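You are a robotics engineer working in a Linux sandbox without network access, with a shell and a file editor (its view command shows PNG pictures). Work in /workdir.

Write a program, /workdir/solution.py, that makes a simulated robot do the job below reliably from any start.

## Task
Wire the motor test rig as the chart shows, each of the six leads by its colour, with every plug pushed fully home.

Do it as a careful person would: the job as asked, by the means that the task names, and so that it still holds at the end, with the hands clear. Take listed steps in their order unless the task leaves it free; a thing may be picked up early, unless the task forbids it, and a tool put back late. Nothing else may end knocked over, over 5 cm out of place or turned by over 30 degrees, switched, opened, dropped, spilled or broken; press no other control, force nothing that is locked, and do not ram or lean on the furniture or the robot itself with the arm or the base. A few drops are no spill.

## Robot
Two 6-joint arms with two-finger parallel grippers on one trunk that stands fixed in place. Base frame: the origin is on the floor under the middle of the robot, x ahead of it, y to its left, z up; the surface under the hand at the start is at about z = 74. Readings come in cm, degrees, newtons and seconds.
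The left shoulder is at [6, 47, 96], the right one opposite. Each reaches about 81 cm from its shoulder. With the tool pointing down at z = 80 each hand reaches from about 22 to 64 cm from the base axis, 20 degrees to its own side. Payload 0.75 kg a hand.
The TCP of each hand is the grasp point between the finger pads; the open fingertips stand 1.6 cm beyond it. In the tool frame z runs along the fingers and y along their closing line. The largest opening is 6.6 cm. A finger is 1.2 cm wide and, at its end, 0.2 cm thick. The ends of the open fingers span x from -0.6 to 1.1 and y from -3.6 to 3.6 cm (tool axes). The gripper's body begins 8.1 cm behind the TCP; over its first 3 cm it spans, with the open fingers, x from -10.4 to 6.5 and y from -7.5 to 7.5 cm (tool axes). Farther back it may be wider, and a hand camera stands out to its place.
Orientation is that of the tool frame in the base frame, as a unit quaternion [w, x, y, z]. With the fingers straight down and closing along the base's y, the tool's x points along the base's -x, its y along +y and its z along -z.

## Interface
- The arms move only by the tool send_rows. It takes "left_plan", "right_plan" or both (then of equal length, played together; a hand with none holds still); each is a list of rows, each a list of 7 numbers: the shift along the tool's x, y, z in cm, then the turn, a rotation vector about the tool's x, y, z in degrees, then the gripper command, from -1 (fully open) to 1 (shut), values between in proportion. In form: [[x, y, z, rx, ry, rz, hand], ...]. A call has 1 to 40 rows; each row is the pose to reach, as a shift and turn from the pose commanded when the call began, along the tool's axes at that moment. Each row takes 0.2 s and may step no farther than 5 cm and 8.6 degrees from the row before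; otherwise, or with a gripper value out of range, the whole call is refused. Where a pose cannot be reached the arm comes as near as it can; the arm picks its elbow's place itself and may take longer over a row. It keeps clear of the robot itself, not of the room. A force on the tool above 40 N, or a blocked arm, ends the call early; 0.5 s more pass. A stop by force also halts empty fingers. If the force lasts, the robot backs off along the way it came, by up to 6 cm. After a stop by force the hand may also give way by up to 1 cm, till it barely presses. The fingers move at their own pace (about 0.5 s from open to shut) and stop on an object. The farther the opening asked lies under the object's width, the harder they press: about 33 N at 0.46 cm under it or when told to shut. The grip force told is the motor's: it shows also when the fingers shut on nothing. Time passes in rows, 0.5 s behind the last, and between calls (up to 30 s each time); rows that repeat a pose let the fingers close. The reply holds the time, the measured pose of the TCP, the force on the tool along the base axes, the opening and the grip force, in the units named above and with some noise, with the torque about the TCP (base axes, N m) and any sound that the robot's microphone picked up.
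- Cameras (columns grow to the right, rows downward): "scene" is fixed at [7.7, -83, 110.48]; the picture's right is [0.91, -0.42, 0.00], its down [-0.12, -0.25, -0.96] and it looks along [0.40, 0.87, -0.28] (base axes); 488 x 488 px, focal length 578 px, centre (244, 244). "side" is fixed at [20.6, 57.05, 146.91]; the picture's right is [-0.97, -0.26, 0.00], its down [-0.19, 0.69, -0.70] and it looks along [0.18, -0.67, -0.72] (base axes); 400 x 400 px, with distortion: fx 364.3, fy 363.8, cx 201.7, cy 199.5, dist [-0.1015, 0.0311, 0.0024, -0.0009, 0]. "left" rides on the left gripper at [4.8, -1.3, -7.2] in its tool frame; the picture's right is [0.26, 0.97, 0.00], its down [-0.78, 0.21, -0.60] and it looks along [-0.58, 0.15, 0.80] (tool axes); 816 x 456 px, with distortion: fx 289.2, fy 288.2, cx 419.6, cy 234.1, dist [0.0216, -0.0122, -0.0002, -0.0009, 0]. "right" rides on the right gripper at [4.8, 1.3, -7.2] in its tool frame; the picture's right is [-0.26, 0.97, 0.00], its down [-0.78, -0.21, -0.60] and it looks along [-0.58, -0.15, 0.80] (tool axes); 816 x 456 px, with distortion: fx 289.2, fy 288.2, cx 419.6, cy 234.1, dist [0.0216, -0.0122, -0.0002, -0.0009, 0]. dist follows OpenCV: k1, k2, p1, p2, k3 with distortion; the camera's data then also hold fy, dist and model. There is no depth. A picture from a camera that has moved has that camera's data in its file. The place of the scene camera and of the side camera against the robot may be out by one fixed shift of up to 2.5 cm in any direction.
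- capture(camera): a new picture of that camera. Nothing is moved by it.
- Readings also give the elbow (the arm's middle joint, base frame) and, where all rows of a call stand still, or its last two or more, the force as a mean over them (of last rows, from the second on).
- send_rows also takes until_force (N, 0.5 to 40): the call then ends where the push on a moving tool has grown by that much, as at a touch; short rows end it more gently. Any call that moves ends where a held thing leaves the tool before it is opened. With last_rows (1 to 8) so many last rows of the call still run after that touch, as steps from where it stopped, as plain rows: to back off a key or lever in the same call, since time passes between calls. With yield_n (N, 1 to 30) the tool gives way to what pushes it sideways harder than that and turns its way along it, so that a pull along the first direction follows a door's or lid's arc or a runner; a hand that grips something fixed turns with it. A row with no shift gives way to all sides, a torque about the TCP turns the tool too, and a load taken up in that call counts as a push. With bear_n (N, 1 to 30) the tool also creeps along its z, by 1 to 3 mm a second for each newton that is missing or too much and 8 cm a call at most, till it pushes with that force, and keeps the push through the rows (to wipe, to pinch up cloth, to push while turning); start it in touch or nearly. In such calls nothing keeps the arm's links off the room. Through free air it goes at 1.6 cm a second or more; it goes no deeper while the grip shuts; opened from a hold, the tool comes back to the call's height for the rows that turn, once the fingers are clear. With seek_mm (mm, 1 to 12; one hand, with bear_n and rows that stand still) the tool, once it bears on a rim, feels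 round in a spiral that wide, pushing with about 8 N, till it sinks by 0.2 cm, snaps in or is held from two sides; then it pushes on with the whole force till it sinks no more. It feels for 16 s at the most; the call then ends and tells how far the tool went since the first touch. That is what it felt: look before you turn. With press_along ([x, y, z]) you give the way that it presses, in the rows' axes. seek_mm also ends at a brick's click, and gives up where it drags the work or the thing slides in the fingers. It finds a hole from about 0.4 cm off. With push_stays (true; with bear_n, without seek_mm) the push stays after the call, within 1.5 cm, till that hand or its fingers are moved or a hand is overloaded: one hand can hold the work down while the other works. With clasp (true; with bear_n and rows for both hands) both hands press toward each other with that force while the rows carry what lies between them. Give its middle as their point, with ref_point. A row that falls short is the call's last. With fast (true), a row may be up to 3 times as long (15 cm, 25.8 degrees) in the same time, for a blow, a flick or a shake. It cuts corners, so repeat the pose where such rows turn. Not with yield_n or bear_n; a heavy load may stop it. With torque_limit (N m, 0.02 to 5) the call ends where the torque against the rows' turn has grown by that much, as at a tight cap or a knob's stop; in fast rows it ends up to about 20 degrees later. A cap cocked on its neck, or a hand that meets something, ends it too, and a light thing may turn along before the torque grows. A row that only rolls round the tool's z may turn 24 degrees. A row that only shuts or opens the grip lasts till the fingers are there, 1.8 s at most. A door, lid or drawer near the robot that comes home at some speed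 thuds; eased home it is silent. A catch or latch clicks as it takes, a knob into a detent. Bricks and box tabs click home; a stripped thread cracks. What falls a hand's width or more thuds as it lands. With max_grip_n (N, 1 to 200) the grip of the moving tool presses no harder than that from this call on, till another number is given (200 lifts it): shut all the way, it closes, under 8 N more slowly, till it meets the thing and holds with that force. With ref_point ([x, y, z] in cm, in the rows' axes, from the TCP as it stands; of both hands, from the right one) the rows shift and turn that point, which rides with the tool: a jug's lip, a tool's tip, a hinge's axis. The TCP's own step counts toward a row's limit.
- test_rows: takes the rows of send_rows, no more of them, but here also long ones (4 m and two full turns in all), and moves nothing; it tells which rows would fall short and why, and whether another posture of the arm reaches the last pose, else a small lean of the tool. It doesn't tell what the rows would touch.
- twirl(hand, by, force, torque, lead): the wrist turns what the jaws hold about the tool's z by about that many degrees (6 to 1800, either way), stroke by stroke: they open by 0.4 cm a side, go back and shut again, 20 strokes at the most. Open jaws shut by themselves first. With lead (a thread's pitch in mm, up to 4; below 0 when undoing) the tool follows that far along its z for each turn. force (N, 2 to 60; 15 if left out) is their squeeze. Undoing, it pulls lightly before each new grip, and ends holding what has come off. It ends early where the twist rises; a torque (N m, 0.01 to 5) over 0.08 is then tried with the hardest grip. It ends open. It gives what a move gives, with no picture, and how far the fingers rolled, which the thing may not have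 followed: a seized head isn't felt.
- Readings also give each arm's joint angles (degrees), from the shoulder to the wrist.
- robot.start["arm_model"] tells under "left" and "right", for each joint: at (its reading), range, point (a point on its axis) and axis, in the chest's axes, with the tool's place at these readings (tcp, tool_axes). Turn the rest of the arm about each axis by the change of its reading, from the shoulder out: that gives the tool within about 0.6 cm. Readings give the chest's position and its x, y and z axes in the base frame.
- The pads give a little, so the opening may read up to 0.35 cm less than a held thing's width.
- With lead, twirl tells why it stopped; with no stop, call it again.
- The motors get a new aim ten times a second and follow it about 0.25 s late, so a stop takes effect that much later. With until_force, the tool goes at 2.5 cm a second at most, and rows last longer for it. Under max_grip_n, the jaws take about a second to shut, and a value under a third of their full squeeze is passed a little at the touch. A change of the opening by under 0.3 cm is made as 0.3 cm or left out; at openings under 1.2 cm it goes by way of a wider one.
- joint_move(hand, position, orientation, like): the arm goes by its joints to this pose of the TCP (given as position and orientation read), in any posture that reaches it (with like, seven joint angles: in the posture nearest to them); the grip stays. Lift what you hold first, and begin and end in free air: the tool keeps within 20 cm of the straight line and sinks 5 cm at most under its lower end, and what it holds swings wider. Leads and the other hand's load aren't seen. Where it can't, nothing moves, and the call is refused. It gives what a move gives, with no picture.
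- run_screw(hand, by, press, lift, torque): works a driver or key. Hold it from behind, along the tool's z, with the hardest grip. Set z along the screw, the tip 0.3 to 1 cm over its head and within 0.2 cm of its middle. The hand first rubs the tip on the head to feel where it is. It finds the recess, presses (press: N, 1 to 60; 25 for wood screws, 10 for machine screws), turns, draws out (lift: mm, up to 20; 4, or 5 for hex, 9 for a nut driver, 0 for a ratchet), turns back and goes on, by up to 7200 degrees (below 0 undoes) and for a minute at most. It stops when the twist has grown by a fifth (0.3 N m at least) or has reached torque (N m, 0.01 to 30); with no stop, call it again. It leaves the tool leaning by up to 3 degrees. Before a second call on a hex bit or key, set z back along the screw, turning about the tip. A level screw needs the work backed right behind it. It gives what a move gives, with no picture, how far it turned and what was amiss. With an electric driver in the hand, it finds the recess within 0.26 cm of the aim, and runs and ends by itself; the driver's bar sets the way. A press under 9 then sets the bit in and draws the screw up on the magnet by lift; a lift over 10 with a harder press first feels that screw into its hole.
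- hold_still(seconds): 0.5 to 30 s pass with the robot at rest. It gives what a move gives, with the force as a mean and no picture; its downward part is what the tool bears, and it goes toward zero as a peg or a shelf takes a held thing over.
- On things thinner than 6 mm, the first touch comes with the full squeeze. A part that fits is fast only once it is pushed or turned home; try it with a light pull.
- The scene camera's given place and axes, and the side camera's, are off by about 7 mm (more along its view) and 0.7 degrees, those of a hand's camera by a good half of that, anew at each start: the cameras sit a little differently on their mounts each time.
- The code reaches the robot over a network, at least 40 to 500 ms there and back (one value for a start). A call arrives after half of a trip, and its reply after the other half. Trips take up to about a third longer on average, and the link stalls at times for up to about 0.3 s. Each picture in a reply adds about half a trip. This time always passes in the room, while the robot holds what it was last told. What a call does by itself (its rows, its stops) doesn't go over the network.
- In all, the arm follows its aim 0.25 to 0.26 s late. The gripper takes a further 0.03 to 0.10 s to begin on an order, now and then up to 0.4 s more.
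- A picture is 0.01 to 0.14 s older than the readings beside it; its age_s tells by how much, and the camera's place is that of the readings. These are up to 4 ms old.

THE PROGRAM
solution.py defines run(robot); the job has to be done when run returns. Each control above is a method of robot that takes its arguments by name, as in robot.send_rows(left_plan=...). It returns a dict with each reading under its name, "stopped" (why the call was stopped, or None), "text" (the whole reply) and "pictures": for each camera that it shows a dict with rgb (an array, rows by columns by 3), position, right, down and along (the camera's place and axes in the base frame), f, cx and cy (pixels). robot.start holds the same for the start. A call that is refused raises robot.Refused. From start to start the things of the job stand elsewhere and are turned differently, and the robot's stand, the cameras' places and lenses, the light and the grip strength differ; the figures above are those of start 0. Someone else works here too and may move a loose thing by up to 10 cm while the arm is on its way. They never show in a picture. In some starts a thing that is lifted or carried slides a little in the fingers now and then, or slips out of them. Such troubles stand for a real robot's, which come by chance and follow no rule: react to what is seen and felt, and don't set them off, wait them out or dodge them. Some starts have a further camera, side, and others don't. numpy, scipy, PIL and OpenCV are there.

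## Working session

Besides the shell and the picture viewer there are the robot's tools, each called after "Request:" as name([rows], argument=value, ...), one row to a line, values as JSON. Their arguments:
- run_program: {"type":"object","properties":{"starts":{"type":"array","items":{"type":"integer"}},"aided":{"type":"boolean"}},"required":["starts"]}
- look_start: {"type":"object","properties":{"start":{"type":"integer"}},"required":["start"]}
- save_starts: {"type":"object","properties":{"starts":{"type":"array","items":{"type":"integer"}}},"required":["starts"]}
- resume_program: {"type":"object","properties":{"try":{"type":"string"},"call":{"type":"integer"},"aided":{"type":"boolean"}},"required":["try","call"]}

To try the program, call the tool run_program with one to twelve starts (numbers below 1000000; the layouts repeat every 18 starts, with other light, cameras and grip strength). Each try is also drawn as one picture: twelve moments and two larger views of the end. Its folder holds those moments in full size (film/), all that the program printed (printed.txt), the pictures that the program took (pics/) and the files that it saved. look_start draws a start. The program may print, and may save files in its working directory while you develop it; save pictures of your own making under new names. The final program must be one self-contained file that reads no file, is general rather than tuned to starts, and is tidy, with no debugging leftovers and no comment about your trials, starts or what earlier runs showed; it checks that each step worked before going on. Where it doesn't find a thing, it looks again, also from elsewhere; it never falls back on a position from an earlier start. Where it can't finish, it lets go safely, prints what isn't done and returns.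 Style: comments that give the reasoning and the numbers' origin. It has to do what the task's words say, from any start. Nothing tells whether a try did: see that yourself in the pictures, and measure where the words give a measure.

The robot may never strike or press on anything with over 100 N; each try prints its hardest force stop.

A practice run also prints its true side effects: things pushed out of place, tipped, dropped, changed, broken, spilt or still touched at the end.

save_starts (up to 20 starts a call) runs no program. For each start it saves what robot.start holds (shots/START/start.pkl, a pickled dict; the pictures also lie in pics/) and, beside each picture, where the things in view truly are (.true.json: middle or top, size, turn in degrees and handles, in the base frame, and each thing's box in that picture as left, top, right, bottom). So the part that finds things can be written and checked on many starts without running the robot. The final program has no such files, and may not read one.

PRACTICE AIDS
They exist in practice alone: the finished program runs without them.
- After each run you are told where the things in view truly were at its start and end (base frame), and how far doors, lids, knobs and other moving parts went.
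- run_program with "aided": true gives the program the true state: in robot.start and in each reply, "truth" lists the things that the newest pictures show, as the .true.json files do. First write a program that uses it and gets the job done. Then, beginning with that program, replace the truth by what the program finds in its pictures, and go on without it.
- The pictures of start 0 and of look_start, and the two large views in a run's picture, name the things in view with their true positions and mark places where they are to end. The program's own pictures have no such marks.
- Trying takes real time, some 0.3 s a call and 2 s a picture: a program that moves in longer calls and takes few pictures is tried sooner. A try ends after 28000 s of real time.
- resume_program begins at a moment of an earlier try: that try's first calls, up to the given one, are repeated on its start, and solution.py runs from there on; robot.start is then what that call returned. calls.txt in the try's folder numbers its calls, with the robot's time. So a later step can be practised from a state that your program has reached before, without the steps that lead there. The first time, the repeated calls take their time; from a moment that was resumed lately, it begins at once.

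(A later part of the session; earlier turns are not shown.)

```bash
cd /workdir/dev; cat src/70_plan.py; cat mk.py; cat devtail.py
```

```text
# ------------------------------------------------------------------ planning

# The gripper's body with the camera, from the robot's description.
PALM = box((-10.4, 7.0), (-7.5, 7.5), (-12, -8.1), look=None)
# The pads are 1.5 cm long where they meet a plug; this is their extent with a millimetre to spare.
PAD = (-0.85, 0.85)
# How far the jaws may be turned against a plug, which gains reach.
SKEWS = (0, 12, -12, 24, -24)
# So many square cm of other leads at the fingertips are taken for noise; a cable across them makes 0.7 or more.
SAFE = 0.12
# Held farther back than this, on 5 cm of cable, a plug dangles too freely to be laid down at a chosen place.
DANGLING = BODY + RELIEF + 5
# Fingertips this far above the table pass over a cable, and still hold a plug well enough to move it aside.
SKIM = 0.55


class Socket(NamedTuple):
    lead: Lead
    unit: str

    def frame(self, units):
        """Where the plug's frame lies once it is home."""
        if self.unit == "driver":
            return units[self.unit] @ pose([0, self.lead.port, SOCKET_HEIGHT])
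        return units[self.unit] @ pose([-0.045 if UNITS[self.unit] is MOTOR else 0, 0, SOCKET_HEIGHT])


SOCKETS = [Socket(lead, name) for lead in LEADS for name in ("driver", lead.device)]


@functools.cache
def fingertips(pitch):
    """The tool in a level frame that lies between the pads, at the height of their lowest corner."""
    axes = tool_pose((0, 0, 0), 0, pitch)[:3, :3]
    lowest = min((axes @ [x, 0, 1.67])[2] for x in (-0.14, 0.86))
    return pose([-(axes @ [0.35, 0, 1.2])[0], 0, -lowest], axes)


def hold(pitch, back=1.45, skew=0.0):
    """The tool in a plug's frame, with the fingertips 4 mm below its axis and that far behind its front."""
    return flat_pose([-back, 0, -0.4], skew) @ fingertips(pitch)


def width_at(lead, skew):
    """Half the opening that a plug takes up between pads 1.5 cm long that are turned against it."""
    return lead.body[0] / np.cos(np.radians(skew)) + 0.75 * np.tan(np.radians(abs(skew)))


def raised(frame, by):
    return pose([0, 0, by]) @ frame


def lookout(tool):
    """Behind and above a pose at a socket and tipped down, so that a held plug is seen against the table."""
    return pose(tool[:3, 3] + [-10, 0, 2.5], tool[:3, :3] @ rot([0, 15, 0]))


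def within_reach(arm, tool, care=1.0):
    """Whether the arm gets there short of being straight, and clear of the wrist's singular posture.

    Plans are made with full care, which leaves room for things to turn out a little differently.
    """
    joints, spare = arm.inverse(tool), care * np.array([12, 4, 4, 12, 12, 12])  # the wrist's readings may be far off
    return (arm.slack(tool) > 1.8 * care and joints[4] > 16 * care and abs(joints[3]) < 110
            and (joints > arm.limits[:, 0] + spare).all() and (joints < arm.limits[:, 1] - spare).all())


def clear_of_rig(tool, row, gap):
    """Whether the hand stays before the units or above them, and short of the chart behind them."""
    edge = np.linspace(FINGER_EDGES[0, 0], FINGER_EDGES[0, 1], 8)
    finger = np.vstack([edge, FINGER[0].points, FINGER[2].points]) + [0, gap / 2, 0]
    depth, _, height = apply(inv(row) @ tool, np.vstack([PALM.points, finger, finger * [1, -1, 1]])).T
    # The casings are up to 7.4 cm high; set back by a centimetre, knobs and flags reach 10.5 cm.
    return bool(((depth < -0.15) | (height > 7.8) & (depth < 0.9) | (height > 11.5) & (depth < 8.5)).all())


def touches(tool, gap, points, margin):
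    local = apply(inv(tool), points)
    mirrored = np.c_[local[:, 0], np.abs(local[:, 1]) - gap / 2, local[:, 2]]
    return PALM.holds(local, margin).any() or any(part.holds(mirrored, margin).any() for part in FINGER)


class Grasp(NamedTuple):
    """A place at which to take a loose plug, by its body or by the cable behind it."""
    lead: Lead
    plug: np.ndarray
    back: float       # how far behind the plug's front
    skew: float       # how far the jaws are turned against the plug, which they square up as they shut
    site: np.ndarray  # the frame of the fingertips there
    opening: float
    risk: float       # how many square cm of cable are in the way of the fingertips
    draw: float       # how far it is drawn back along the table before it is lifted
    skims: bool = False  # whether the fingertips take only the upper half of the body

    @property
    def by_body(self):
        return self.back < BODY

    @property
    def drawn(self):
        """The shift that takes it out backwards from under what lies across it."""
        return pose([0, 0, 0.2] - self.draw * (self.site[:3, :3] @ rot([0, 0, -self.skew]))[:, 0])

    @property
    def cost(self):
        """Best is a clear and square hold round the middle of the body, with a wide opening."""
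        if self.by_body:
            spare_lost = width_at(self.lead, self.skew) + 0.5 - self.opening / 2
            return 40 * self.risk + 4 * abs(self.back - 1.45) + abs(self.skew) / 5 + 10 * spare_lost + 5 * self.skims
        return 40 * self.risk + 1 + self.back


class Way(NamedTuple):
    """Takes a plug to a socket or to a spot on the table; with neither, it is only drawn back."""
    cost: float
    grasp: Grasp
    arm: Arm
    pitch: float
    socket: Socket = None
    spot: np.ndarray = None


class Bench:
    """What is known of the rig and the leads, and what can be done with them."""

    def __init__(self, arms, units):
        self.arms, self.units, self.row = arms, units, units["driver"]
        self.table = self.row[2, 3] - 0.05  # the casings' rounded feet make the fit end this much too high
        self.loose, self.plugged, self.map = {}, set(), None
        self.failed_grasps, self.chance = [], np.random.default_rng(0)
        self.setbacks, self.moves = Counter(), Counter()  # of each lead, since a plug of it last went in
        self.dips = Counter()  # how far the plug of a lead that was last seen from close by points downward

    def open_sockets(self, lead):
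        return [socket for socket in SOCKETS if socket.lead is lead and socket not in self.plugged]

    def plugged_parts(self, but=None):
        return [part for socket in SOCKETS if socket in self.plugged and socket != but
                for part in placed(socket.lead.solids(), socket.frame(self.units))]

    def chart(self, views):
        tabs = [part for name, frame in self.units.items() for part in placed(UNITS[name][1:2], frame)]
        self.map = TableMap(views, raised(self.row, -0.05), tabs + self.plugged_parts())

    def doubt(self, lead):
        """A random extra cost that grows with the failures, so that the next attempt is a different one."""
        return 3 * self.chance.random() * (self.setbacks[lead] + 0.5 * self.moves[lead])

    def overhung(self, place, half_width, length=4.0):
        """Whether a plug in its socket, or the first length of its cable, hangs over a place on the table."""
        offsets = [apply(inv(socket.frame(self.units)), place) for socket in self.plugged]
        return any(depth > -BODY - RELIEF - length and abs(along) < half_width + 0.3 for depth, along, _ in offsets)

    def risk(self, lead, site, half_opening):
        """How many square cm of other leads lie under or between the fingertips; they count double where they hang."""
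        outer = half_opening + 0.35  # a fingertip is 2 mm thick
        if self.overhung(site[:3, 3], outer):
            return np.inf  # pressing down there would lever a plug out of its socket
        area = self.map.covered(site, PAD, (-outer, outer), [other for other in LEADS if other is not lead])
        return area * (2 if self.overhung(site[:3, 3], 6, 7.5) else 1)

    def grasps(self, lead, plug):
        middle, others = middle_of(plug), [other for other in LEADS if other is not lead]
        # Level whatever the plug's roll, as the jaws square it up, and 2 mm above the table.
        level = flat_pose([*middle[:2], max(self.table + 0.2, middle[2] - 0.6)], heading_of(plug))
        places = [(back, skew, level @ flat_pose([BODY / 2 - back, 0, 0], skew), width_at(lead, skew), spare)
                  for back in (1.45, 1.0, 2.0) for skew in SKEWS for spare in (0.5, 0.3)]
        # The cable is only 4 mm thick, so for it the fingertips go down on to the table.
        places += [(BODY + RELIEF / 2 + k * STRIDE, 0, raised(frame, self.table - frame[2, 3]), 0.4 if k < 2 else 0.2, 0.45)
                   for k, frame in enumerate(self.map.trace(lead, plug)) if k]
        under_sockets = apply(inv(self.row), plug[:3, 3])[0] > -BODY - RELIEF - lead.tip[0]
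        for back, skew, site, half, spare in places:
            risk = self.risk(lead, site, half + spare)
            risk += sum(self.map.covered(site, PAD, sorted(side * (half + np.array([0.5, spare + 0.35]))), [lead])
                        for side in (1, -1))
            crossed = min(self.map.covered(level, (BODY / 2 - back, BODY / 2 + lead.tip[0] + 0.4), sides, others)
                          for sides in ((0.9, 1.5), (-1.5, -0.9))) > 0.1
            draw = min(back, BODY + RELIEF) + lead.tip[0] + 0.5 if crossed or under_sockets and back > BODY else 0
            grasps = [Grasp(lead, plug, back, skew, site, 2 * (half + spare), risk, draw)]
            if back < BODY and not self.overhung(site[:3, 3], 6, 7.5):
                # Only a cable that runs over the plug, or over another cable, lies high enough to be caught.
                on_top = self.map.covered(site, PAD, (0.3 - lead.body[0], lead.body[0] - 0.3), others)
                grasps.append(grasps[0]._replace(site=raised(site, SKIM - 0.2), risk=0.15 * risk + 2 * on_top, skims=True))
            yield from (self.discounted(grasp) for grasp in grasps if grasp.risk < 1.5)

    def discounted(self, grasp):
        """The grasp with its risk raised for each time that much the same one has failed."""
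        failures = sum(abs(failed.back - grasp.back) < 0.3 and failed.skims == grasp.skims
                       and norm((failed.plug - grasp.plug)[:3, 3]) < 1 for failed in self.failed_grasps)
        return grasp._replace(risk=grasp.risk + 0.3 * failures)

    def can_reach(self, arm, tool, gap):
        taken = np.array([apply(socket.frame(self.units), [-back, 0, 0]) for socket in self.plugged
                          for back in (0.7, 2, 3.3)]).reshape(-1, 3)
        return (within_reach(arm, tool) and within_reach(arm, raised(tool, 8)) and clear_of_rig(tool, self.row, gap)
                and not touches(tool, gap, taken, 0.8))

    def can_take(self, grasp, arm, pitch):
        tool = grasp.site @ fingertips(pitch)
        return self.can_reach(arm, tool, grasp.opening) and within_reach(arm, grasp.drawn @ tool, care=0.7)

    def takers(self, grasp):
        """The (arm, pitch) with which a grasp can be made, the handiest first."""
        pitches = (20, 10, 30, 0, 40) if grasp.by_body else (10, 0, 20, 30, 40)
        return [(arm, pitch) for pitch in pitches for arm in self.arms if self.can_take(grasp, arm, pitch)]

    def givers(self, socket, back=1.45):
        """The (cost, arm, pitch) with which to take a plug so that it can enter a socket.

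        A nearly straight arm is hard to aim. For a plug that lies tilted, the hand is tilted with it.
        """
        home = socket.frame(self.units)
        tools = [(arm, pitch, home @ hold(pitch, back)) for arm in self.arms for pitch in range(10, 50, 5)]
        return [(abs(pitch - 30) / 5 + max(0, 8 - arm.slack(tool)), arm, pitch - self.dips[socket.lead])
                for arm, pitch, tool in tools if within_reach(arm, tool) and within_reach(arm, lookout(tool))
                and clear_of_rig(home @ hold(pitch, back - 0.2), self.row, 2.7)]

    def direct(self, grasps, socket):
        """The best way for a plug straight to a socket, or None."""
        grasps = [grasp for grasp in grasps if grasp.by_body and not grasp.skims and not on_its_side(grasp.plug, grasp.lead)]
        givers = {back: self.givers(socket, back) for back in {grasp.back for grasp in grasps}}
        # A cable caught beside the plug would be carried on to the rig, so here the risk counts double.
        ways = [Way(cost + grasp.cost + 40 * grasp.risk + self.doubt(socket.lead), grasp, arm, pitch, socket)
                for grasp in grasps for cost, arm, pitch in givers[grasp.back]]
        return next((way for way in sorted(ways, key=lambda way: way.cost) if self.can_take(*way[1:4])), None)

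    def spots(self, plug, socket):
        """Places on the table from which a plug could go straight to a socket, as (cost, frame), the best first."""
        lead, givers, goal = socket.lead, self.givers(socket)[::-2], socket.frame(self.units)[:3, 3]
        anchors = [other.frame(self.units) for other in self.plugged if other.lead is lead]
        far_end = (anchors + [other for other in self.loose[lead] if other is not plug] + [plug])[0]
        far_along = apply(inv(self.row), far_end[:3, 3])[1]

        def prospect(frame):
            """What the grasp would cost that takes the plug on from there, 25 at most."""
            best = 25
            for skew in SKEWS:
                site = frame @ flat_pose([-1.45, 0, -0.4], skew)
                if abs(skew) / 5 < best and any(self.can_reach(arm, site @ fingertips(pitch), 3.3) for _, arm, pitch in givers):
                    best = min(best, abs(skew) / 5 + 40 * self.risk(lead, site, width_at(lead, skew) + 0.4))
            return best

        spots = []
        for depth, along in itertools.product(np.arange(-6, -20, -1.5), np.arange(-42, 42.1, 1.0)):
            # Let go, a plug splays out about half as much again as the line from the bottom of its cable's loop,
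            # which lies some 27 cm before the row.
            heading = 1.45 * np.degrees(np.arctan2((along - far_along) / 2, depth + 27))
            spot = self.row @ flat_pose([depth, along, lead.body[1]], np.clip(heading, -90, 90))
            # The cable is 37 cm long between its plugs and needs some of that for its bends.
            taut = any(norm((spot - anchor)[:3] @ [-BODY - RELIEF, 0, 0, 1]) > 33.3 for anchor in anchors)
            if taut or norm(spot[:3, 3] - goal) > 24 or prospect(spot) == 25:
                continue
            cost = norm(spot[:3, 3] - plug[:3, 3]) + 0.25 * norm(spot[:3, 3] - goal) + self.doubt(lead)
            cost += 5 * self.map.covered(spot, (-BODY - 1, 1), (-1.5, 1.5), unseen=0.15)
            cost += self.map.covered(spot, (-BODY - 3, 2.5), (-3, 3), unseen=0.15)
            # It may spring back or aside by most of a centimetre, and turn by 12 degrees.
            cost += 0.5 * sum(prospect(spot @ flat_pose([back, side, 0], turn))
                              for back, side, turn in ((0, 0.7, 12), (0, -0.7, -12), (-0.8, 0.4, -8), (-0.8, -0.4, 8)))
            spots.append((cost, spot))
        return sorted(spots, key=lambda pair: pair[0])

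    def staging(self, grasps, socket):
        """The best way for a plug to a spot from which it can go on to the socket, or None."""
        grasps = sorted((grasp for grasp in grasps if grasp.back < DANGLING), key=lambda grasp: grasp.cost)
        spots = grasps and self.spots(grasps[0].plug, socket)
        # The more often it has been moved to no avail, the more readily a cramped grasp is risked instead.
        ways = (Way(8 + 5 * self.moves[socket.lead] + cost / 5 + grasp.cost, grasp, arm, pitch, spot=spot) for grasp in grasps
                for (cost, spot), (arm, pitch) in itertools.product(spots, self.takers(grasp))
                if self.can_reach(arm, spot @ hold(pitch, grasp.back), grasp.opening))
        return next(ways, None)

    def tug(self, grasps):
        """The best way to draw a plug out into the open by its cable, or None."""
        grasps = [grasp._replace(draw=7, opening=grasp.opening + 0.3) for grasp in grasps if not grasp.by_body]
        ways = [Way(30 + 40 * grasp.risk + grasp.back / 4 + self.doubt(grasp.lead), grasp, *taker)
                for grasp in grasps for taker in self.takers(grasp)[:1]]
        return min(ways, key=lambda way: way.cost, default=None)

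    def haul(self, lead, near=None):
        """The best way to fetch out a plug that is hidden or out of reach, by any piece of its cable, or None."""
        anchors = [socket.frame(self.units)[:3, 3] for socket in self.plugged if socket.lead is lead]
        ways = []
        for site in self.map.pieces(lead):
            site = raised(site, self.table - site[2, 3])
            place = site[:3, 3]
            if near is not None and norm(place - near) > 3:
                continue
            # Swung round towards straight before its plugged end, the cable cannot become any tauter.
            spans = [norm(place - anchor) for anchor in anchors]
            goal = anchors[0] - min(spans[0], 16) * self.row[:3, 0] if anchors else place - 10 * self.row[:3, 0]
            back = (place - goal)[:2]
            skew = heading_of(site) - np.degrees(np.arctan2(back[1], back[0]))
            grasp = self.discounted(Grasp(lead, site, DANGLING, skew, site, 1.6, self.risk(lead, site, 0.8), min(8, norm(back))))
            if min(spans, default=12) >= 12 and grasp.draw > 4 and grasp.risk < 1:
                cost = 40 + 40 * grasp.risk - apply(inv(self.row), place)[0] - grasp.draw + self.doubt(lead)
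                ways += [Way(cost, grasp, *taker) for taker in self.takers(grasp)[:1]]
        return min(ways, key=lambda way: way.cost, default=None)

    def pairs(self, lead):
        """The loose plugs of a lead with their sockets: the left one goes left, so that the cable does not cross itself."""
        ahead = self.row[:3, 0] + sum(plug[:3, 0] for plug in self.loose[lead])
        plugs = sorted(self.loose[lead], key=lambda plug: np.cross(ahead, middle_of(plug))[2])
        sockets = sorted(self.open_sockets(lead), key=lambda socket: socket.frame(self.units)[1, 3])
        if len(plugs) == 1:
            sockets.sort(key=lambda socket: norm((socket.frame(self.units) - plugs[0])[:3, 3]))
        return zip(plugs, sockets)

    def next_way(self, lead):
        """What to do next with a lead, or None: a plug goes straight into its socket if that is safe."""
        choices = [(list(self.grasps(lead, plug)), socket) for plug, socket in self.pairs(lead)]
        ways = [self.direct(grasps, socket) for grasps, socket in choices]
        if any(way and way.grasp.risk < SAFE for way in ways):
            ways = [way for way in ways if way and way.grasp.risk < SAFE]
        else:
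            ways += [way for grasps, socket in choices for way in (self.staging(grasps, socket), self.tug(grasps))]
        # Moving one plug tends to push the other one forward, so the one nearer the rig goes first.
        return min(filter(None, ways), key=lambda way: way.cost - 0.6 * apply(inv(self.row), way.grasp.plug[:3, 3])[0],
                   default=None)
"""builds a development solution.py: the parts + recorder + log + checkpoints.  mk.py [try:call[:hack file]]... for resumes"""
import glob,sys
from rec import load
src=''.join(open(f).read()+'\n\n' for f in sorted(glob.glob('/workdir/dev/src/*.py')))
C=[]
for a in sys.argv[1:]:
    run,call,*hack=a.split(':'); call=int(call); d,L=load(run); first=open(d+'/log.txt').readline().split(); base=int(first[1]) if first[0]=='@' else 0
    r=next(r for _,_,r in L[call-base::-1] if 'left_position' in r)
    C.append((r['left_position']+r['right_position'],d,call,open(hack[0]).read() if hack else ''))
src+=f'CANDIDATES={C!r}\n'+open('/workdir/dev/devtail.py').read()
open('/workdir/solution.py','w').write(src)
import sys, time, traceback, pickle
sys.path.insert(0, '/workdir/dev')
from rec import Recorder, load
np.set_printoptions(precision=2, suppress=True, linewidth=200, legacy='1.25')
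_log = open('log.txt', 'w'); _run = run; _states = {}; _t0 = time.time()
def note(*words): print(*words, file=_log, flush=True)
_ARM = ('offsets', 'mount', 'seen_mount', 'given_mount', 'command', 'grip', 'sag')
def checkpoint(job):
    b = job.bench
    _states[job.link.robot.n] = pickle.dumps(dict(arms=[{k: getattr(a, k) for k in _ARM} for a in job.arms], units=b.units, loose={l.name: p for l, p in b.loose.items()},
        plugged=[SOCKETS.index(s) for s in b.plugged], working=job.working and job.working.hand, dips={l.name: d for l, d in b.dips.items()}))
    pickle.dump(_states, open('states.pkl', 'wb')); note('@', job.link.robot.n, round(time.time() - _t0), round(time.process_time()))
def restore(job):
    if not RESUME: return False
    s = pickle.loads(pickle.load(open(RESUME[0] + '/states.pkl', 'rb'))[RESUME[1]])
    for a, d in zip(job.arms, s['arms']): a.__dict__.update(d)
    b = job.bench = Bench(job.arms, s['units']); b.loose = {l: s['loose'][l.name] for l in LEADS}; b.plugged = {SOCKETS[k] for k in s['plugged']}
    b.dips.update({l: s.get('dips', {}).get(l.name, 0) for l in LEADS})
    job.working = {a.hand: a for a in job.arms}.get(s['working']); return True
RESUME = None
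def run(robot):
    global RESUME
    if CANDIDATES:
        here = np.r_[robot.start['left_position'], robot.start['right_position']]
        _, *RESUME = min(CANDIDATES, key=lambda c: norm(here - c[0])); exec(RESUME[2], globals())
    r = Recorder(robot)
    if RESUME:
        first = load(RESUME[0].split('/')[-1])[1][0][2]; r.start = dict(robot.start); r.n = RESUME[1]; note('@', r.n, 0, 0)
        for k in ('arm_model', 'chest position'): r.start.setdefault(k, first[k])
        r.start['pictures'] = first['pictures']
        r.f.seek(0); r.f.truncate(); r.put('start', {}, r.start)
    try: _run(r)
    except Exception:
        note(traceback.format_exc()); raise
    note('real', round(time.time() - _t0), 'cpu', round(time.process_time()))
```

```bash
cd /workdir/dev; cat src/00_head.py src/10_geometry.py src/20_arm.py src/30_vision.py src/40_hand.py
```

```text
"""Wires the motor test rig."""
import contextlib
import copy
import functools
import itertools
from collections import Counter
from typing import NamedTuple

import cv2
import numpy as np
from numpy.linalg import inv, norm
from scipy.ndimage import gaussian_filter1d, map_coordinates
from scipy.spatial import ConvexHull
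from scipy.spatial.transform import Rotation

TABLE = 74.0

# How an outline shows in a picture: weights of the step in red, green and blue towards the inside,
# of a step of any colour, and of a thin light line.
EDGE = (0, 0, 0, 1, 0)
LINE = (0, 0, 0, 0, 1)
LIGHT = (1 / 3, 1 / 3, 1 / 3, 0, 0)
DARK = (-1 / 3, -1 / 3, -1 / 3, 0, 0)
# ------------------------------------------------------------------ geometry
# Poses are 4 x 4 matrices, lengths are in cm, and angles in degrees unless marked otherwise.

def rot(vector):
    """Rotation matrix of a rotation vector in degrees."""
    return cv2.Rodrigues(np.radians(np.asarray(vector, float)))[0]


def rotvec(matrix):
    return Rotation.from_matrix(matrix).as_rotvec(degrees=True)


def pose(position=(0, 0, 0), rotation=None):
    out = np.eye(4)
    out[:3, 3] = position
    if rotation is not None:
        out[:3, :3] = rotation
    return out


def flat_pose(position, heading):
    return pose(position, rot([0, 0, heading]))


def apply(frame, points):
    return np.asarray(points, float) @ frame[:3, :3].T + frame[:3, 3]


def nudged(frame, twist):
    """The frame after a shift and a turn, both given in its own axes."""
    return frame @ pose(twist[:3], rot(twist[3:]))


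def between(start, end):
    """The shift and turn that lead from one frame to the other, in the axes of the first."""
    step = inv(start) @ end
    return np.r_[step[:3, 3], rotvec(step[:3, :3])]


def heading_of(frame):
    return np.degrees(np.arctan2(frame[1, 0], frame[0, 0]))


def wrapped(angle):
    return (angle + 180) % 360 - 180


def unit(vectors):
    return vectors / (norm(vectors, axis=-1, keepdims=True) + 1e-12)
# ------------------------------------------------------------------ one arm's kinematics

class Kinematics:
    """One arm's chain, taken from the arm model, and what is known of the errors in its readings.

    The true joint angles are the read ones plus constant offsets, and the camera sits on the true
    tool at the pose mount. Both start from the given values and are calibrated from pictures.
    """

    def __init__(self, hand, start):
        self.hand, self.side = hand, 1 if hand == "left" else -1
        model = start["arm_model"][hand]
        used = [k for k, (low, high) in enumerate(model["range"]) if high > low]
        self.limits = np.array(model["range"], float)[used]
        points = np.array(model["point"], float)[used]
        self.shoulder = points[1] + np.round(start["chest position"], 1)
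        self.upper, self.fore = norm(points[2] - points[1]), norm(points[4] - points[2])
        self.wrist = norm(np.array(model["tcp"]) - points[4])
        bend = np.degrees(np.arccos(unit(points[2] - points[1]) @ unit(points[4] - points[2])))
        self.crook = model["at"][used[2]] - bend  # the elbow's reading when the arm is straight
        self.offsets = np.zeros(6)
        self.given_mount = inv(read_pose(start, hand)) @ camera_pose(start["pictures"][hand])
        self.mount = self.seen_mount = self.given_mount

    def forward(self, joints):
        waist, shoulder, elbow, roll, pitch, spin = joints
        upper = rot([0, 0, -self.side * waist]) @ rot([0, shoulder + self.crook, 0])
        fore = upper @ rot([0, elbow - self.crook, 0])
        tool = fore @ rot([0, 0, -self.side * roll]) @ rot([0, pitch, 0]) @ rot([0, 0, -self.side * spin])
        return pose(self.shoulder + self.upper * upper[:, 2] + self.fore * fore[:, 2] + self.wrist * tool[:, 2], tool)

    def inverse(self, tool):
        """The joint angles for a tool pose, with the elbow up and the wrist bent down."""
        to_wrist = tool[:3, 3] - self.wrist * tool[:3, 2] - self.shoulder
        waist = np.degrees(np.arctan2(to_wrist[1], to_wrist[0]))
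        cosine = (to_wrist @ to_wrist - self.upper ** 2 - self.fore ** 2) / (2 * self.upper * self.fore)
        bend = np.arccos(np.clip(cosine, -1, 1))
        lean = np.arctan2(norm(to_wrist[:2]), to_wrist[2]) - np.arctan2(self.fore * np.sin(bend),
                                                                      self.upper + self.fore * np.cos(bend))
        rest = (rot([0, 0, waist]) @ rot([0, np.degrees(lean + bend), 0])).T @ tool[:3, :3]
        roll, spin = np.degrees([np.arctan2(rest[1, 2], rest[0, 2]), np.arctan2(rest[2, 1], -rest[2, 0])])
        return np.array([-self.side * waist, np.degrees(lean) - self.crook, np.degrees(bend) + self.crook,
                         -self.side * roll, np.degrees(np.arccos(np.clip(rest[2, 2], -1, 1))), -self.side * spin])

    def slack(self, tool):
        """How far the wrist stays short of the straight arm's length at this pose."""
        return self.upper + self.fore - norm(tool[:3, 3] - self.wrist * tool[:3, 2] - self.shoulder)

    def view(self, picture, gap):
        # The camera's reading has finer steps than the tool's, so the joint angles are taken from it.
        return View(picture, self, self.inverse(camera_pose(picture) @ inv(self.given_mount)), gap)


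def read_pose(reply, hand):
    w, x, y, z = reply[hand + "_orientation"]
    return pose(reply[hand + "_position"], Rotation.from_quat([x, y, z, w]).as_matrix())


def camera_pose(picture):
    axes = np.array([picture["right"], picture["down"], picture["along"]], float).T
    return pose(picture["position"], Rotation.from_matrix(axes).as_matrix())
# ------------------------------------------------------------------ fitting solid models to pictures

class Solid:
    """A convex part: the hull of some points, grown by a radius.

    look says how its outline shows: EDGE as any change of colour, LINE as a thin light line, a colour
    direction as a step up along it towards the inside, and None if the part merely hides others.
    """

    def __init__(self, points, radius=0.0, look=EDGE, weight=1.0):
        self.points, self.radius, self.look, self.weight = np.array(points, float), radius, look, weight
        self.planes = None
        if np.linalg.matrix_rank(self.points - self.points[0], tol=1e-6) == 3:
            self.planes = np.unique(ConvexHull(self.points).equations.round(6), axis=0) - [0, 0, 0, radius]

    def outline(self, eye, step):
        """Points of the silhouette as seen from eye, with their outward normals."""
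        rays = self.points - eye
        ahead = unit(unit(rays).mean(0))
        side = unit(np.cross(ahead, [0.31, 0.53, 0.79]))
        flat = rays @ np.c_[side, np.cross(ahead, side)] / np.maximum(rays @ ahead, 1e-3)[:, None]
        order = cv2.convexHull((flat * 1e3).astype(np.float32), returnPoints=False)[:, 0]
        a, b = self.points[order], self.points[np.roll(order, -1)]
        normals = unit(np.cross(b - eye, a - eye))
        length = np.degrees(norm(np.cross(unit(a - eye), unit(b - eye)), axis=1))
        count = np.ceil(length / step - 0.25).astype(int).clip(0)
        which = np.repeat(np.arange(len(a)), count)
        share = (np.arange(len(which)) - np.repeat(np.cumsum(count) - count, count) + 0.5) / count[which]
        return a[which] + share[:, None] * (b - a)[which] + self.radius * normals[which], normals[which]

    def holds(self, points, margin=0.0):
        return (points @ self.planes[:, :3].T + self.planes[:, 3] < margin).all(1)

    def hides(self, eye, points, margin=0.0):
        """Which of the points lie behind or inside this part, grown by the margin."""
        if self.planes is None:
            return np.zeros(len(points), bool)
        outside = self.planes[:, :3] @ eye + self.planes[:, 3] - margin
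        rate = (points - eye) @ self.planes[:, :3].T
        cross = -outside / np.where(np.abs(rate) < 1e-9, 1e-9, rate)
        enter = np.where(rate < 0, cross, 0).max(1)
        return (enter < np.where(rate >= 0, cross, np.inf).min(1)) & (enter < 1)


def box(x, y, z, radius=0.0, **how):
    """A box with rounded edges, from its extent along each axis."""
    spans = [{low + radius, high - radius} if high > low else {low} for low, high in (x, y, z)]
    return Solid(list(itertools.product(*spans)), radius, **how)


def rod(axis, spans, centre=(0, 0, 0), **how):
    """A cylinder, cone or disc along an axis, from (place along it, radius) pairs."""
    angle = np.linspace(0, 2 * np.pi, 16, endpoint=False)
    rings = [np.c_[np.full(16, at), radius * np.cos(angle), radius * np.sin(angle)] for at, radius in spans]
    return Solid(np.roll(np.vstack(rings), axis, axis=1) + centre, **how)


class View:
    """A hand camera's picture, freed of distortion, with the joint angles and opening that go with it."""

    def __init__(self, picture, arm, joints, gap):
        self.arm, self.joints, self.gap = arm, joints, gap
        self.spots, self.matches = None, {}
        self.focal = np.array([picture["f"], picture.get("fy", picture["f"])], float)
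        self.centre = np.array([picture["cx"], picture["cy"]], float)
        self.rgb = np.ascontiguousarray(picture["rgb"][..., :3])
        self.size = self.rgb.shape[1::-1]
        lens = np.array([[self.focal[0], 0, self.centre[0]], [0, self.focal[1], self.centre[1]], [0, 0, 1]])
        maps = cv2.initUndistortRectifyMap(lens, np.array(picture.get("dist", np.zeros(5)), float), None, lens,
                                           self.size, cv2.CV_32FC1)
        self.rgb = cv2.remap(self.rgb, *maps, cv2.INTER_CUBIC, borderMode=cv2.BORDER_REPLICATE)
        self.refresh()

    def refresh(self):
        """Works out the camera's pose under the arm's present calibration."""
        self.tool = self.arm.forward(self.joints + self.arm.offsets)
        self.camera = self.tool @ self.arm.mount

    def from_tool(self):
        """The same picture with the tool's frame taken for the room's, in which a held thing stands still."""
        twin = copy.copy(self)
        twin.tool, twin.camera = np.eye(4), self.arm.mount
        return twin

    def pixels(self, local):
        return local[:, :2] / np.maximum(local[:, 2:], 1e-3) * self.focal + self.centre

    def project(self, points):
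        return self.pixels(apply(inv(self.camera), points))

    def rays(self, pixels):
        return np.c_[(pixels - self.centre) / self.focal, np.ones(len(pixels))] @ self.camera[:3, :3].T

    def on_level(self, pixels, height):
        rays = self.rays(pixels)
        return self.camera[:3, 3] + rays * (height - self.camera[2, 3]) / np.minimum(rays[:, 2:], -1e-3)

    def colours(self, pixels):
        grid = (pixels if pixels.ndim == 3 else pixels[None]).astype(np.float32)
        out = cv2.remap(self.rgb, grid, None, cv2.INTER_LINEAR, borderMode=cv2.BORDER_REPLICATE)
        return out.reshape(*pixels.shape[:-1], 3).astype(np.float32)

    def inside(self, pixels, border=4):
        return ((pixels > border) & (pixels < np.array(self.size) - 1 - border)).all(-1)

    def shows(self, points, margin=0.15):
        """Which points of the room are in the picture and not behind the fingers."""
        seen = self.inside(self.project(points))
        local, eye = apply(inv(self.tool), points), self.arm.mount[:3, 3]
        for side in (1, -1):
            mirror, shift = np.array([1, side, 1]), np.array([0, self.gap / 2, 0])
            for part in FINGER:
                seen &= ~part.hides(eye * mirror - shift, local * mirror - shift, margin)
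        return seen


def edge_offsets(view, pixels, normals, looks, reach):
    """For each outline point, how many pixels outward the picture has its edge, and that edge's contrast."""
    steps = np.arange(-reach - 1.5, reach + 1.6, 0.5)
    line = pixels[:, None] + steps[:, None] * normals[:, None]
    along = normals[:, None, ::-1] * [1, -1]
    profile = sum(view.colours(line + k * along) for k in (-1, 0, 1)) / 3
    profile = gaussian_filter1d(profile, 1.0 + reach / 8, axis=1)
    slope = profile[:, :-4] - profile[:, 4:]
    grey = profile.mean(2)
    response = np.einsum("nsc,nc->ns", slope, looks[:, :3])
    response += looks[:, 3:4] * norm(slope, axis=2) / np.sqrt(3)
    response += looks[:, 4:5] * (2 * grey[:, 2:-2] - grey[:, :-4] - grey[:, 4:]) * 2
    before, here, after, steps = response[:, :-2], response[:, 1:-1], response[:, 2:], steps[3:-3]
    # Of the peaks, a near and fairly strong one beats a far and somewhat stronger one.
    merit = np.where((here >= before) & (here > after), np.sqrt(here.clip(0)), 0) * np.exp(-0.7 * (steps / reach) ** 2)
    best = np.arange(len(pixels)), merit.argmax(1)
    bend = np.minimum(before[best] + after[best] - 2 * here[best], -1e-6)
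    return steps[best[1]] + 0.25 * (before[best] - after[best]) / bend, np.where(merit[best] > 0, here[best], 0)


def visible_outline(view, solids, frame, step=0.6, fingers=True):
    """The outline points of a model that the view can see: points and normals in the model's frame, and their parts."""
    eye = apply(inv(frame), view.camera[:3, 3])
    shown = [k for k, solid in enumerate(solids) if solid.look is not None]
    pieces = [solids[k].outline(eye, step) for k in shown]
    points, normals = (np.vstack([piece[k] for piece in pieces]) for k in (0, 1))
    owner = np.repeat(shown, [len(piece[0]) for piece in pieces])
    # Tested a little outside the outline and in front of it, so that the surface a part sits on does not hide it.
    probe = points + 0.05 * normals + 0.12 * unit(eye - points)
    keep = view.shows(apply(frame, points), 0.05) if fingers else view.inside(view.project(apply(frame, points)))
    for k, solid in enumerate(solids):
        # Against a part of its own colour, an outline does not show even if it lies in front.
        alike = np.array([other.look == solid.look != EDGE for other in solids])[owner, None]
        keep &= (owner == k) | ~solid.hides(eye, np.where(alike, 2 * probe - eye, probe))
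    return points[keep], normals[keep], owner[keep]


def edge_rows(view, solids, frame, reach, **how):
    """Compares a model's outline with a picture.

    Gives for each outline point how its pixel moves with a nudge of the model, how far off the
    picture's edge is, how much it should count and which part it belongs to.
    """
    points, normals, owner = visible_outline(view, solids, frame, **how)
    if not len(points):
        return np.zeros((0, 6)), np.zeros(0), np.zeros(0), owner
    to_camera = inv(view.camera) @ frame
    local, across = apply(to_camera, points), normals @ to_camera[:2, :3].T
    looks = np.array([solid.look or (0,) * 5 for solid in solids], float)[owner]
    offset, contrast = edge_offsets(view, view.pixels(local), unit(across), looks, reach)
    scale = view.focal[0] / (local[:, 2] * norm(across, axis=1))
    motion = scale[:, None] * np.c_[normals, np.radians(np.cross(points, normals))]
    # Steps of under 4 grey levels are grain; from 15 on an edge counts in full.
    weight = ((contrast - 4) / 11).clip(0, 1) * np.array([solid.weight for solid in solids])[owner]
    return motion, offset, weight, owner


class Fit(NamedTuple):
    frame: np.ndarray
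    share: float  # the share of the visible outline that lies on an edge of the picture
    count: int    # the number of visible outline points


def fit_model(views, solids, frame, sigma, reaches=(6, 4, 3, 2, 2), prior=None, **how):
    """Moves a model until its outline lies on the edges of the pictures.

    solids is a list of parts, or a function that gives one for a view. sigma says how far the pose may
    stray from the prior along and about each of its own axes.
    """
    prior = frame if prior is None else prior
    stiffness = np.diag(1 / np.square(sigma))
    for reach in reaches:
        rows = [edge_rows(view, solids(view) if callable(solids) else solids, frame, reach, **how) for view in views]
        motion, offset, weight = (np.concatenate([row[k] for row in rows]) for k in range(3))
        step, back, left = np.zeros(6), between(frame, prior), offset
        for _ in range(4):
            # Neighbouring points share their errors, so each is trusted to no better than a pixel.
            robust = weight / (1 + (left / (0.3 * reach)) ** 2) ** 2 / max(1, 0.3 * reach) ** 2
            normal = motion.T @ (robust[:, None] * motion) + stiffness
            step = np.linalg.solve(normal, motion.T @ (robust * offset) + stiffness @ back)
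            left = offset - motion @ step
        frame = nudged(frame, step)
    share = float(np.sum((weight > 0.15) * np.exp(-0.5 * left ** 2)) / max(len(left), 1))
    return Fit(frame, share, len(left))
# ------------------------------------------------------------------ the hand and its calibration

# The finger on the +y side in the tool's frame, with the jaws shut (measured from the hand camera's pictures).
# These hulls cover it generously and tell what it hides: the wedge, the round knuckle and the root.
FINGER = [
    Solid([(-0.14, 0, 1.66), (0.87, 0, 1.68), (-0.14, 0.2, 1.66), (0.85, 0.2, 1.68), (-2.96, 0.78, -6),
           (2.0, 0.6, -4.2), (2.06, 2.9, -4.5), (-2.4, 3.2, -6)], look=None),
    rod(1, [(0.62, 1.15), (3.5, 1.15)], (1.75, 0, -4.95), look=None),
    box((-3.0, 2.0), (0.78, 3.9), (-8.0, -5.6), look=None),
]
# The three straight edges that always stand out against the background: front, tip and back.
FINGER_EDGES = np.array([[(-0.22, 0.016, 1.41), (-2.31, 0.597, -4.25)],
                         [(-0.09, -0.008, 1.65), (0.81, 0.003, 1.675)],
                         [(0.854, 0.245, 1.57), (1.344, 1.32, -0.89)]])


def finger_edges(view):
    shift = [0, view.gap / 2, 0]
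    return [Solid((edge + shift) * [1, side, 1]) for edge in FINGER_EDGES for side in (1, -1)]


def calibrate_mount(arm, views):
    """Finds where the camera sits on the tool from the fingers' edges; tells whether they were found."""
    for view in views:
        view.camera = arm.given_mount
    # The stated error of a hand camera is about 4 mm and 0.4 degrees, up to 40 pixels at the fingers.
    starts = [pose([x, y, 0]) for x in (-0.4, 0, 0.4) for y in (-0.5, 0, 0.5)]
    fits = [fit_model(views, finger_edges, start, [0.5, 0.5, 0.5, 0.6, 0.6, 0.6], (16, 10, 6, 3, 2),
                      prior=np.eye(4), fingers=False, step=1.0) for start in starts]
    best = max(fits, key=lambda fit: fit.share)
    arm.mount = arm.seen_mount = inv(best.frame) @ arm.given_mount
    for view in views:
        view.refresh()
    return best.share > 0.6


def keypoints(view):
    """Directions (in the camera's axes) and descriptors of the distinct spots outside the fingers."""
    if view.spots is None:
        grey = cv2.cvtColor(view.rgb, cv2.COLOR_RGB2GRAY)
        grey = (255 * (grey / 255) ** 0.7).astype(np.uint8)
        found, described = cv2.SIFT_create(1500, contrastThreshold=0.025).detectAndCompute(grey, None)
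        # SIFT doubles the picture first, which shifts its results by a quarter pixel.
        pixels = np.array([spot.pt for spot in found]).reshape(-1, 2) - 0.25
        described = np.zeros((0, 128), np.float32) if described is None else described
        free = view.shows(view.camera[:3, 3] + 30 * view.rays(pixels), 0.25)
        view.spots = ((pixels[free] - view.centre) / view.focal,
                      np.sqrt(described[free] / (described[free].sum(1, keepdims=True) + 1e-9)))
    return view.spots


def matched_spots(first, second):
    """The spots that two pictures share, checked for being consistent with some camera motion."""
    if second not in first.matches:
        (here, looks), (there, others) = keypoints(first), keypoints(second)
        first.matches[second] = np.zeros((0, 4))
        if min(len(here), len(there)) >= 15:
            likeness = looks @ others.T
            top = np.argsort(-likeness, axis=1)[:, :2]
            nearest, runner_up = (2 - 2 * np.take_along_axis(likeness, top, 1)).T
            mutual = likeness.argmax(0)[top[:, 0]] == np.arange(len(here))
            pairs = np.c_[here, there[top[:, 0]]][mutual & (nearest < 0.75 ** 2 * runner_up)]
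            if len(pairs) >= 15:
                _, good = cv2.findEssentialMat(pairs[:, :2], pairs[:, 2:], np.eye(3), cv2.RANSAC, 0.999,
                                               1 / first.focal[0])
                if good is not None and good.sum() >= 12:
                    first.matches[second] = pairs[good[:, 0] > 0]
    return first.matches[second]


def calibrate_joints(arms, views):
    """Finds the joint offsets under which the rays to matched spots meet; gives the median miss in pixels."""
    pairs = [(i, j, matched_spots(views[i], views[j])) for i, j in itertools.combinations(range(len(views)), 2)
             if 3 < norm(views[i].camera[:3, 3] - views[j].camera[:3, 3]) < 32]
    pairs = [(i, j, spots[::len(spots) // 60 + 1]) for i, j, spots in pairs if len(spots)]
    if len(pairs) < len(views):
        return np.inf
    first, second = (np.concatenate([np.full(len(pair[2]), pair[k]) for pair in pairs]) for k in (0, 1))
    spots = np.vstack([pair[2] for pair in pairs])
    here, there = np.c_[spots[:, :2], np.ones(len(spots))], np.c_[spots[:, 2:], np.ones(len(spots))]
    # The wrist's offsets reach several degrees; the mount is known from the fingers to about 0.4 mm and 0.2 degrees.
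    sigma = np.tile([1.5, 1.5, 1.5, 5, 5, 5, 0.02, 0.02, 0.03, 0.1, 0.1, 0.1], len(arms))

    def misses(values):
        for arm, own in zip(arms, (values * sigma).reshape(-1, 12)):
            arm.offsets, arm.mount = own[:6], pose(own[6:9], rot(own[9:])) @ arm.seen_mount
        for view in views:
            view.refresh()
        cameras = np.array([view.camera for view in views])
        axes_a, axes_b = cameras[first, :3, :3], cameras[second, :3, :3]
        ray_a, ray_b = np.einsum("nij,nj->ni", axes_a, here), np.einsum("nij,nj->ni", axes_b, there)
        base = cameras[second, :3, 3] - cameras[first, :3, 3]
        plane_a, plane_b = np.cross(base, ray_a), np.cross(base, ray_b)
        slopes = np.c_[np.einsum("ni,nij->nj", plane_a, axes_b[:, :, :2]),
                       np.einsum("ni,nij->nj", plane_b, axes_a[:, :, :2])]
        return views[0].focal[0] * (plane_a * ray_b).sum(1) / norm(slopes, axis=1)

    values = np.concatenate([np.r_[arm.offsets, np.zeros(6)] for arm in arms]) / sigma
    for tolerance in (30, 20, 10, 6, 4, 2, 1, 1, 0.6, 0.6, 0.6):
        miss = misses(values)
        slope = np.array([(misses(values + 1e-3 * step) - miss) / 1e-3 for step in np.eye(len(values))]).T
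        # Each spot enters many pairs, so a single match is trusted to only four times the tolerance.
        weight = 1 / (1 + (miss / tolerance) ** 2) ** 2 / (4 * tolerance) ** 2
        values = values - np.linalg.solve(slope.T @ (weight[:, None] * slope) + np.eye(len(values)),
                                          slope.T @ (weight * miss) + values)
    return float(np.median(np.abs(misses(values))))
```

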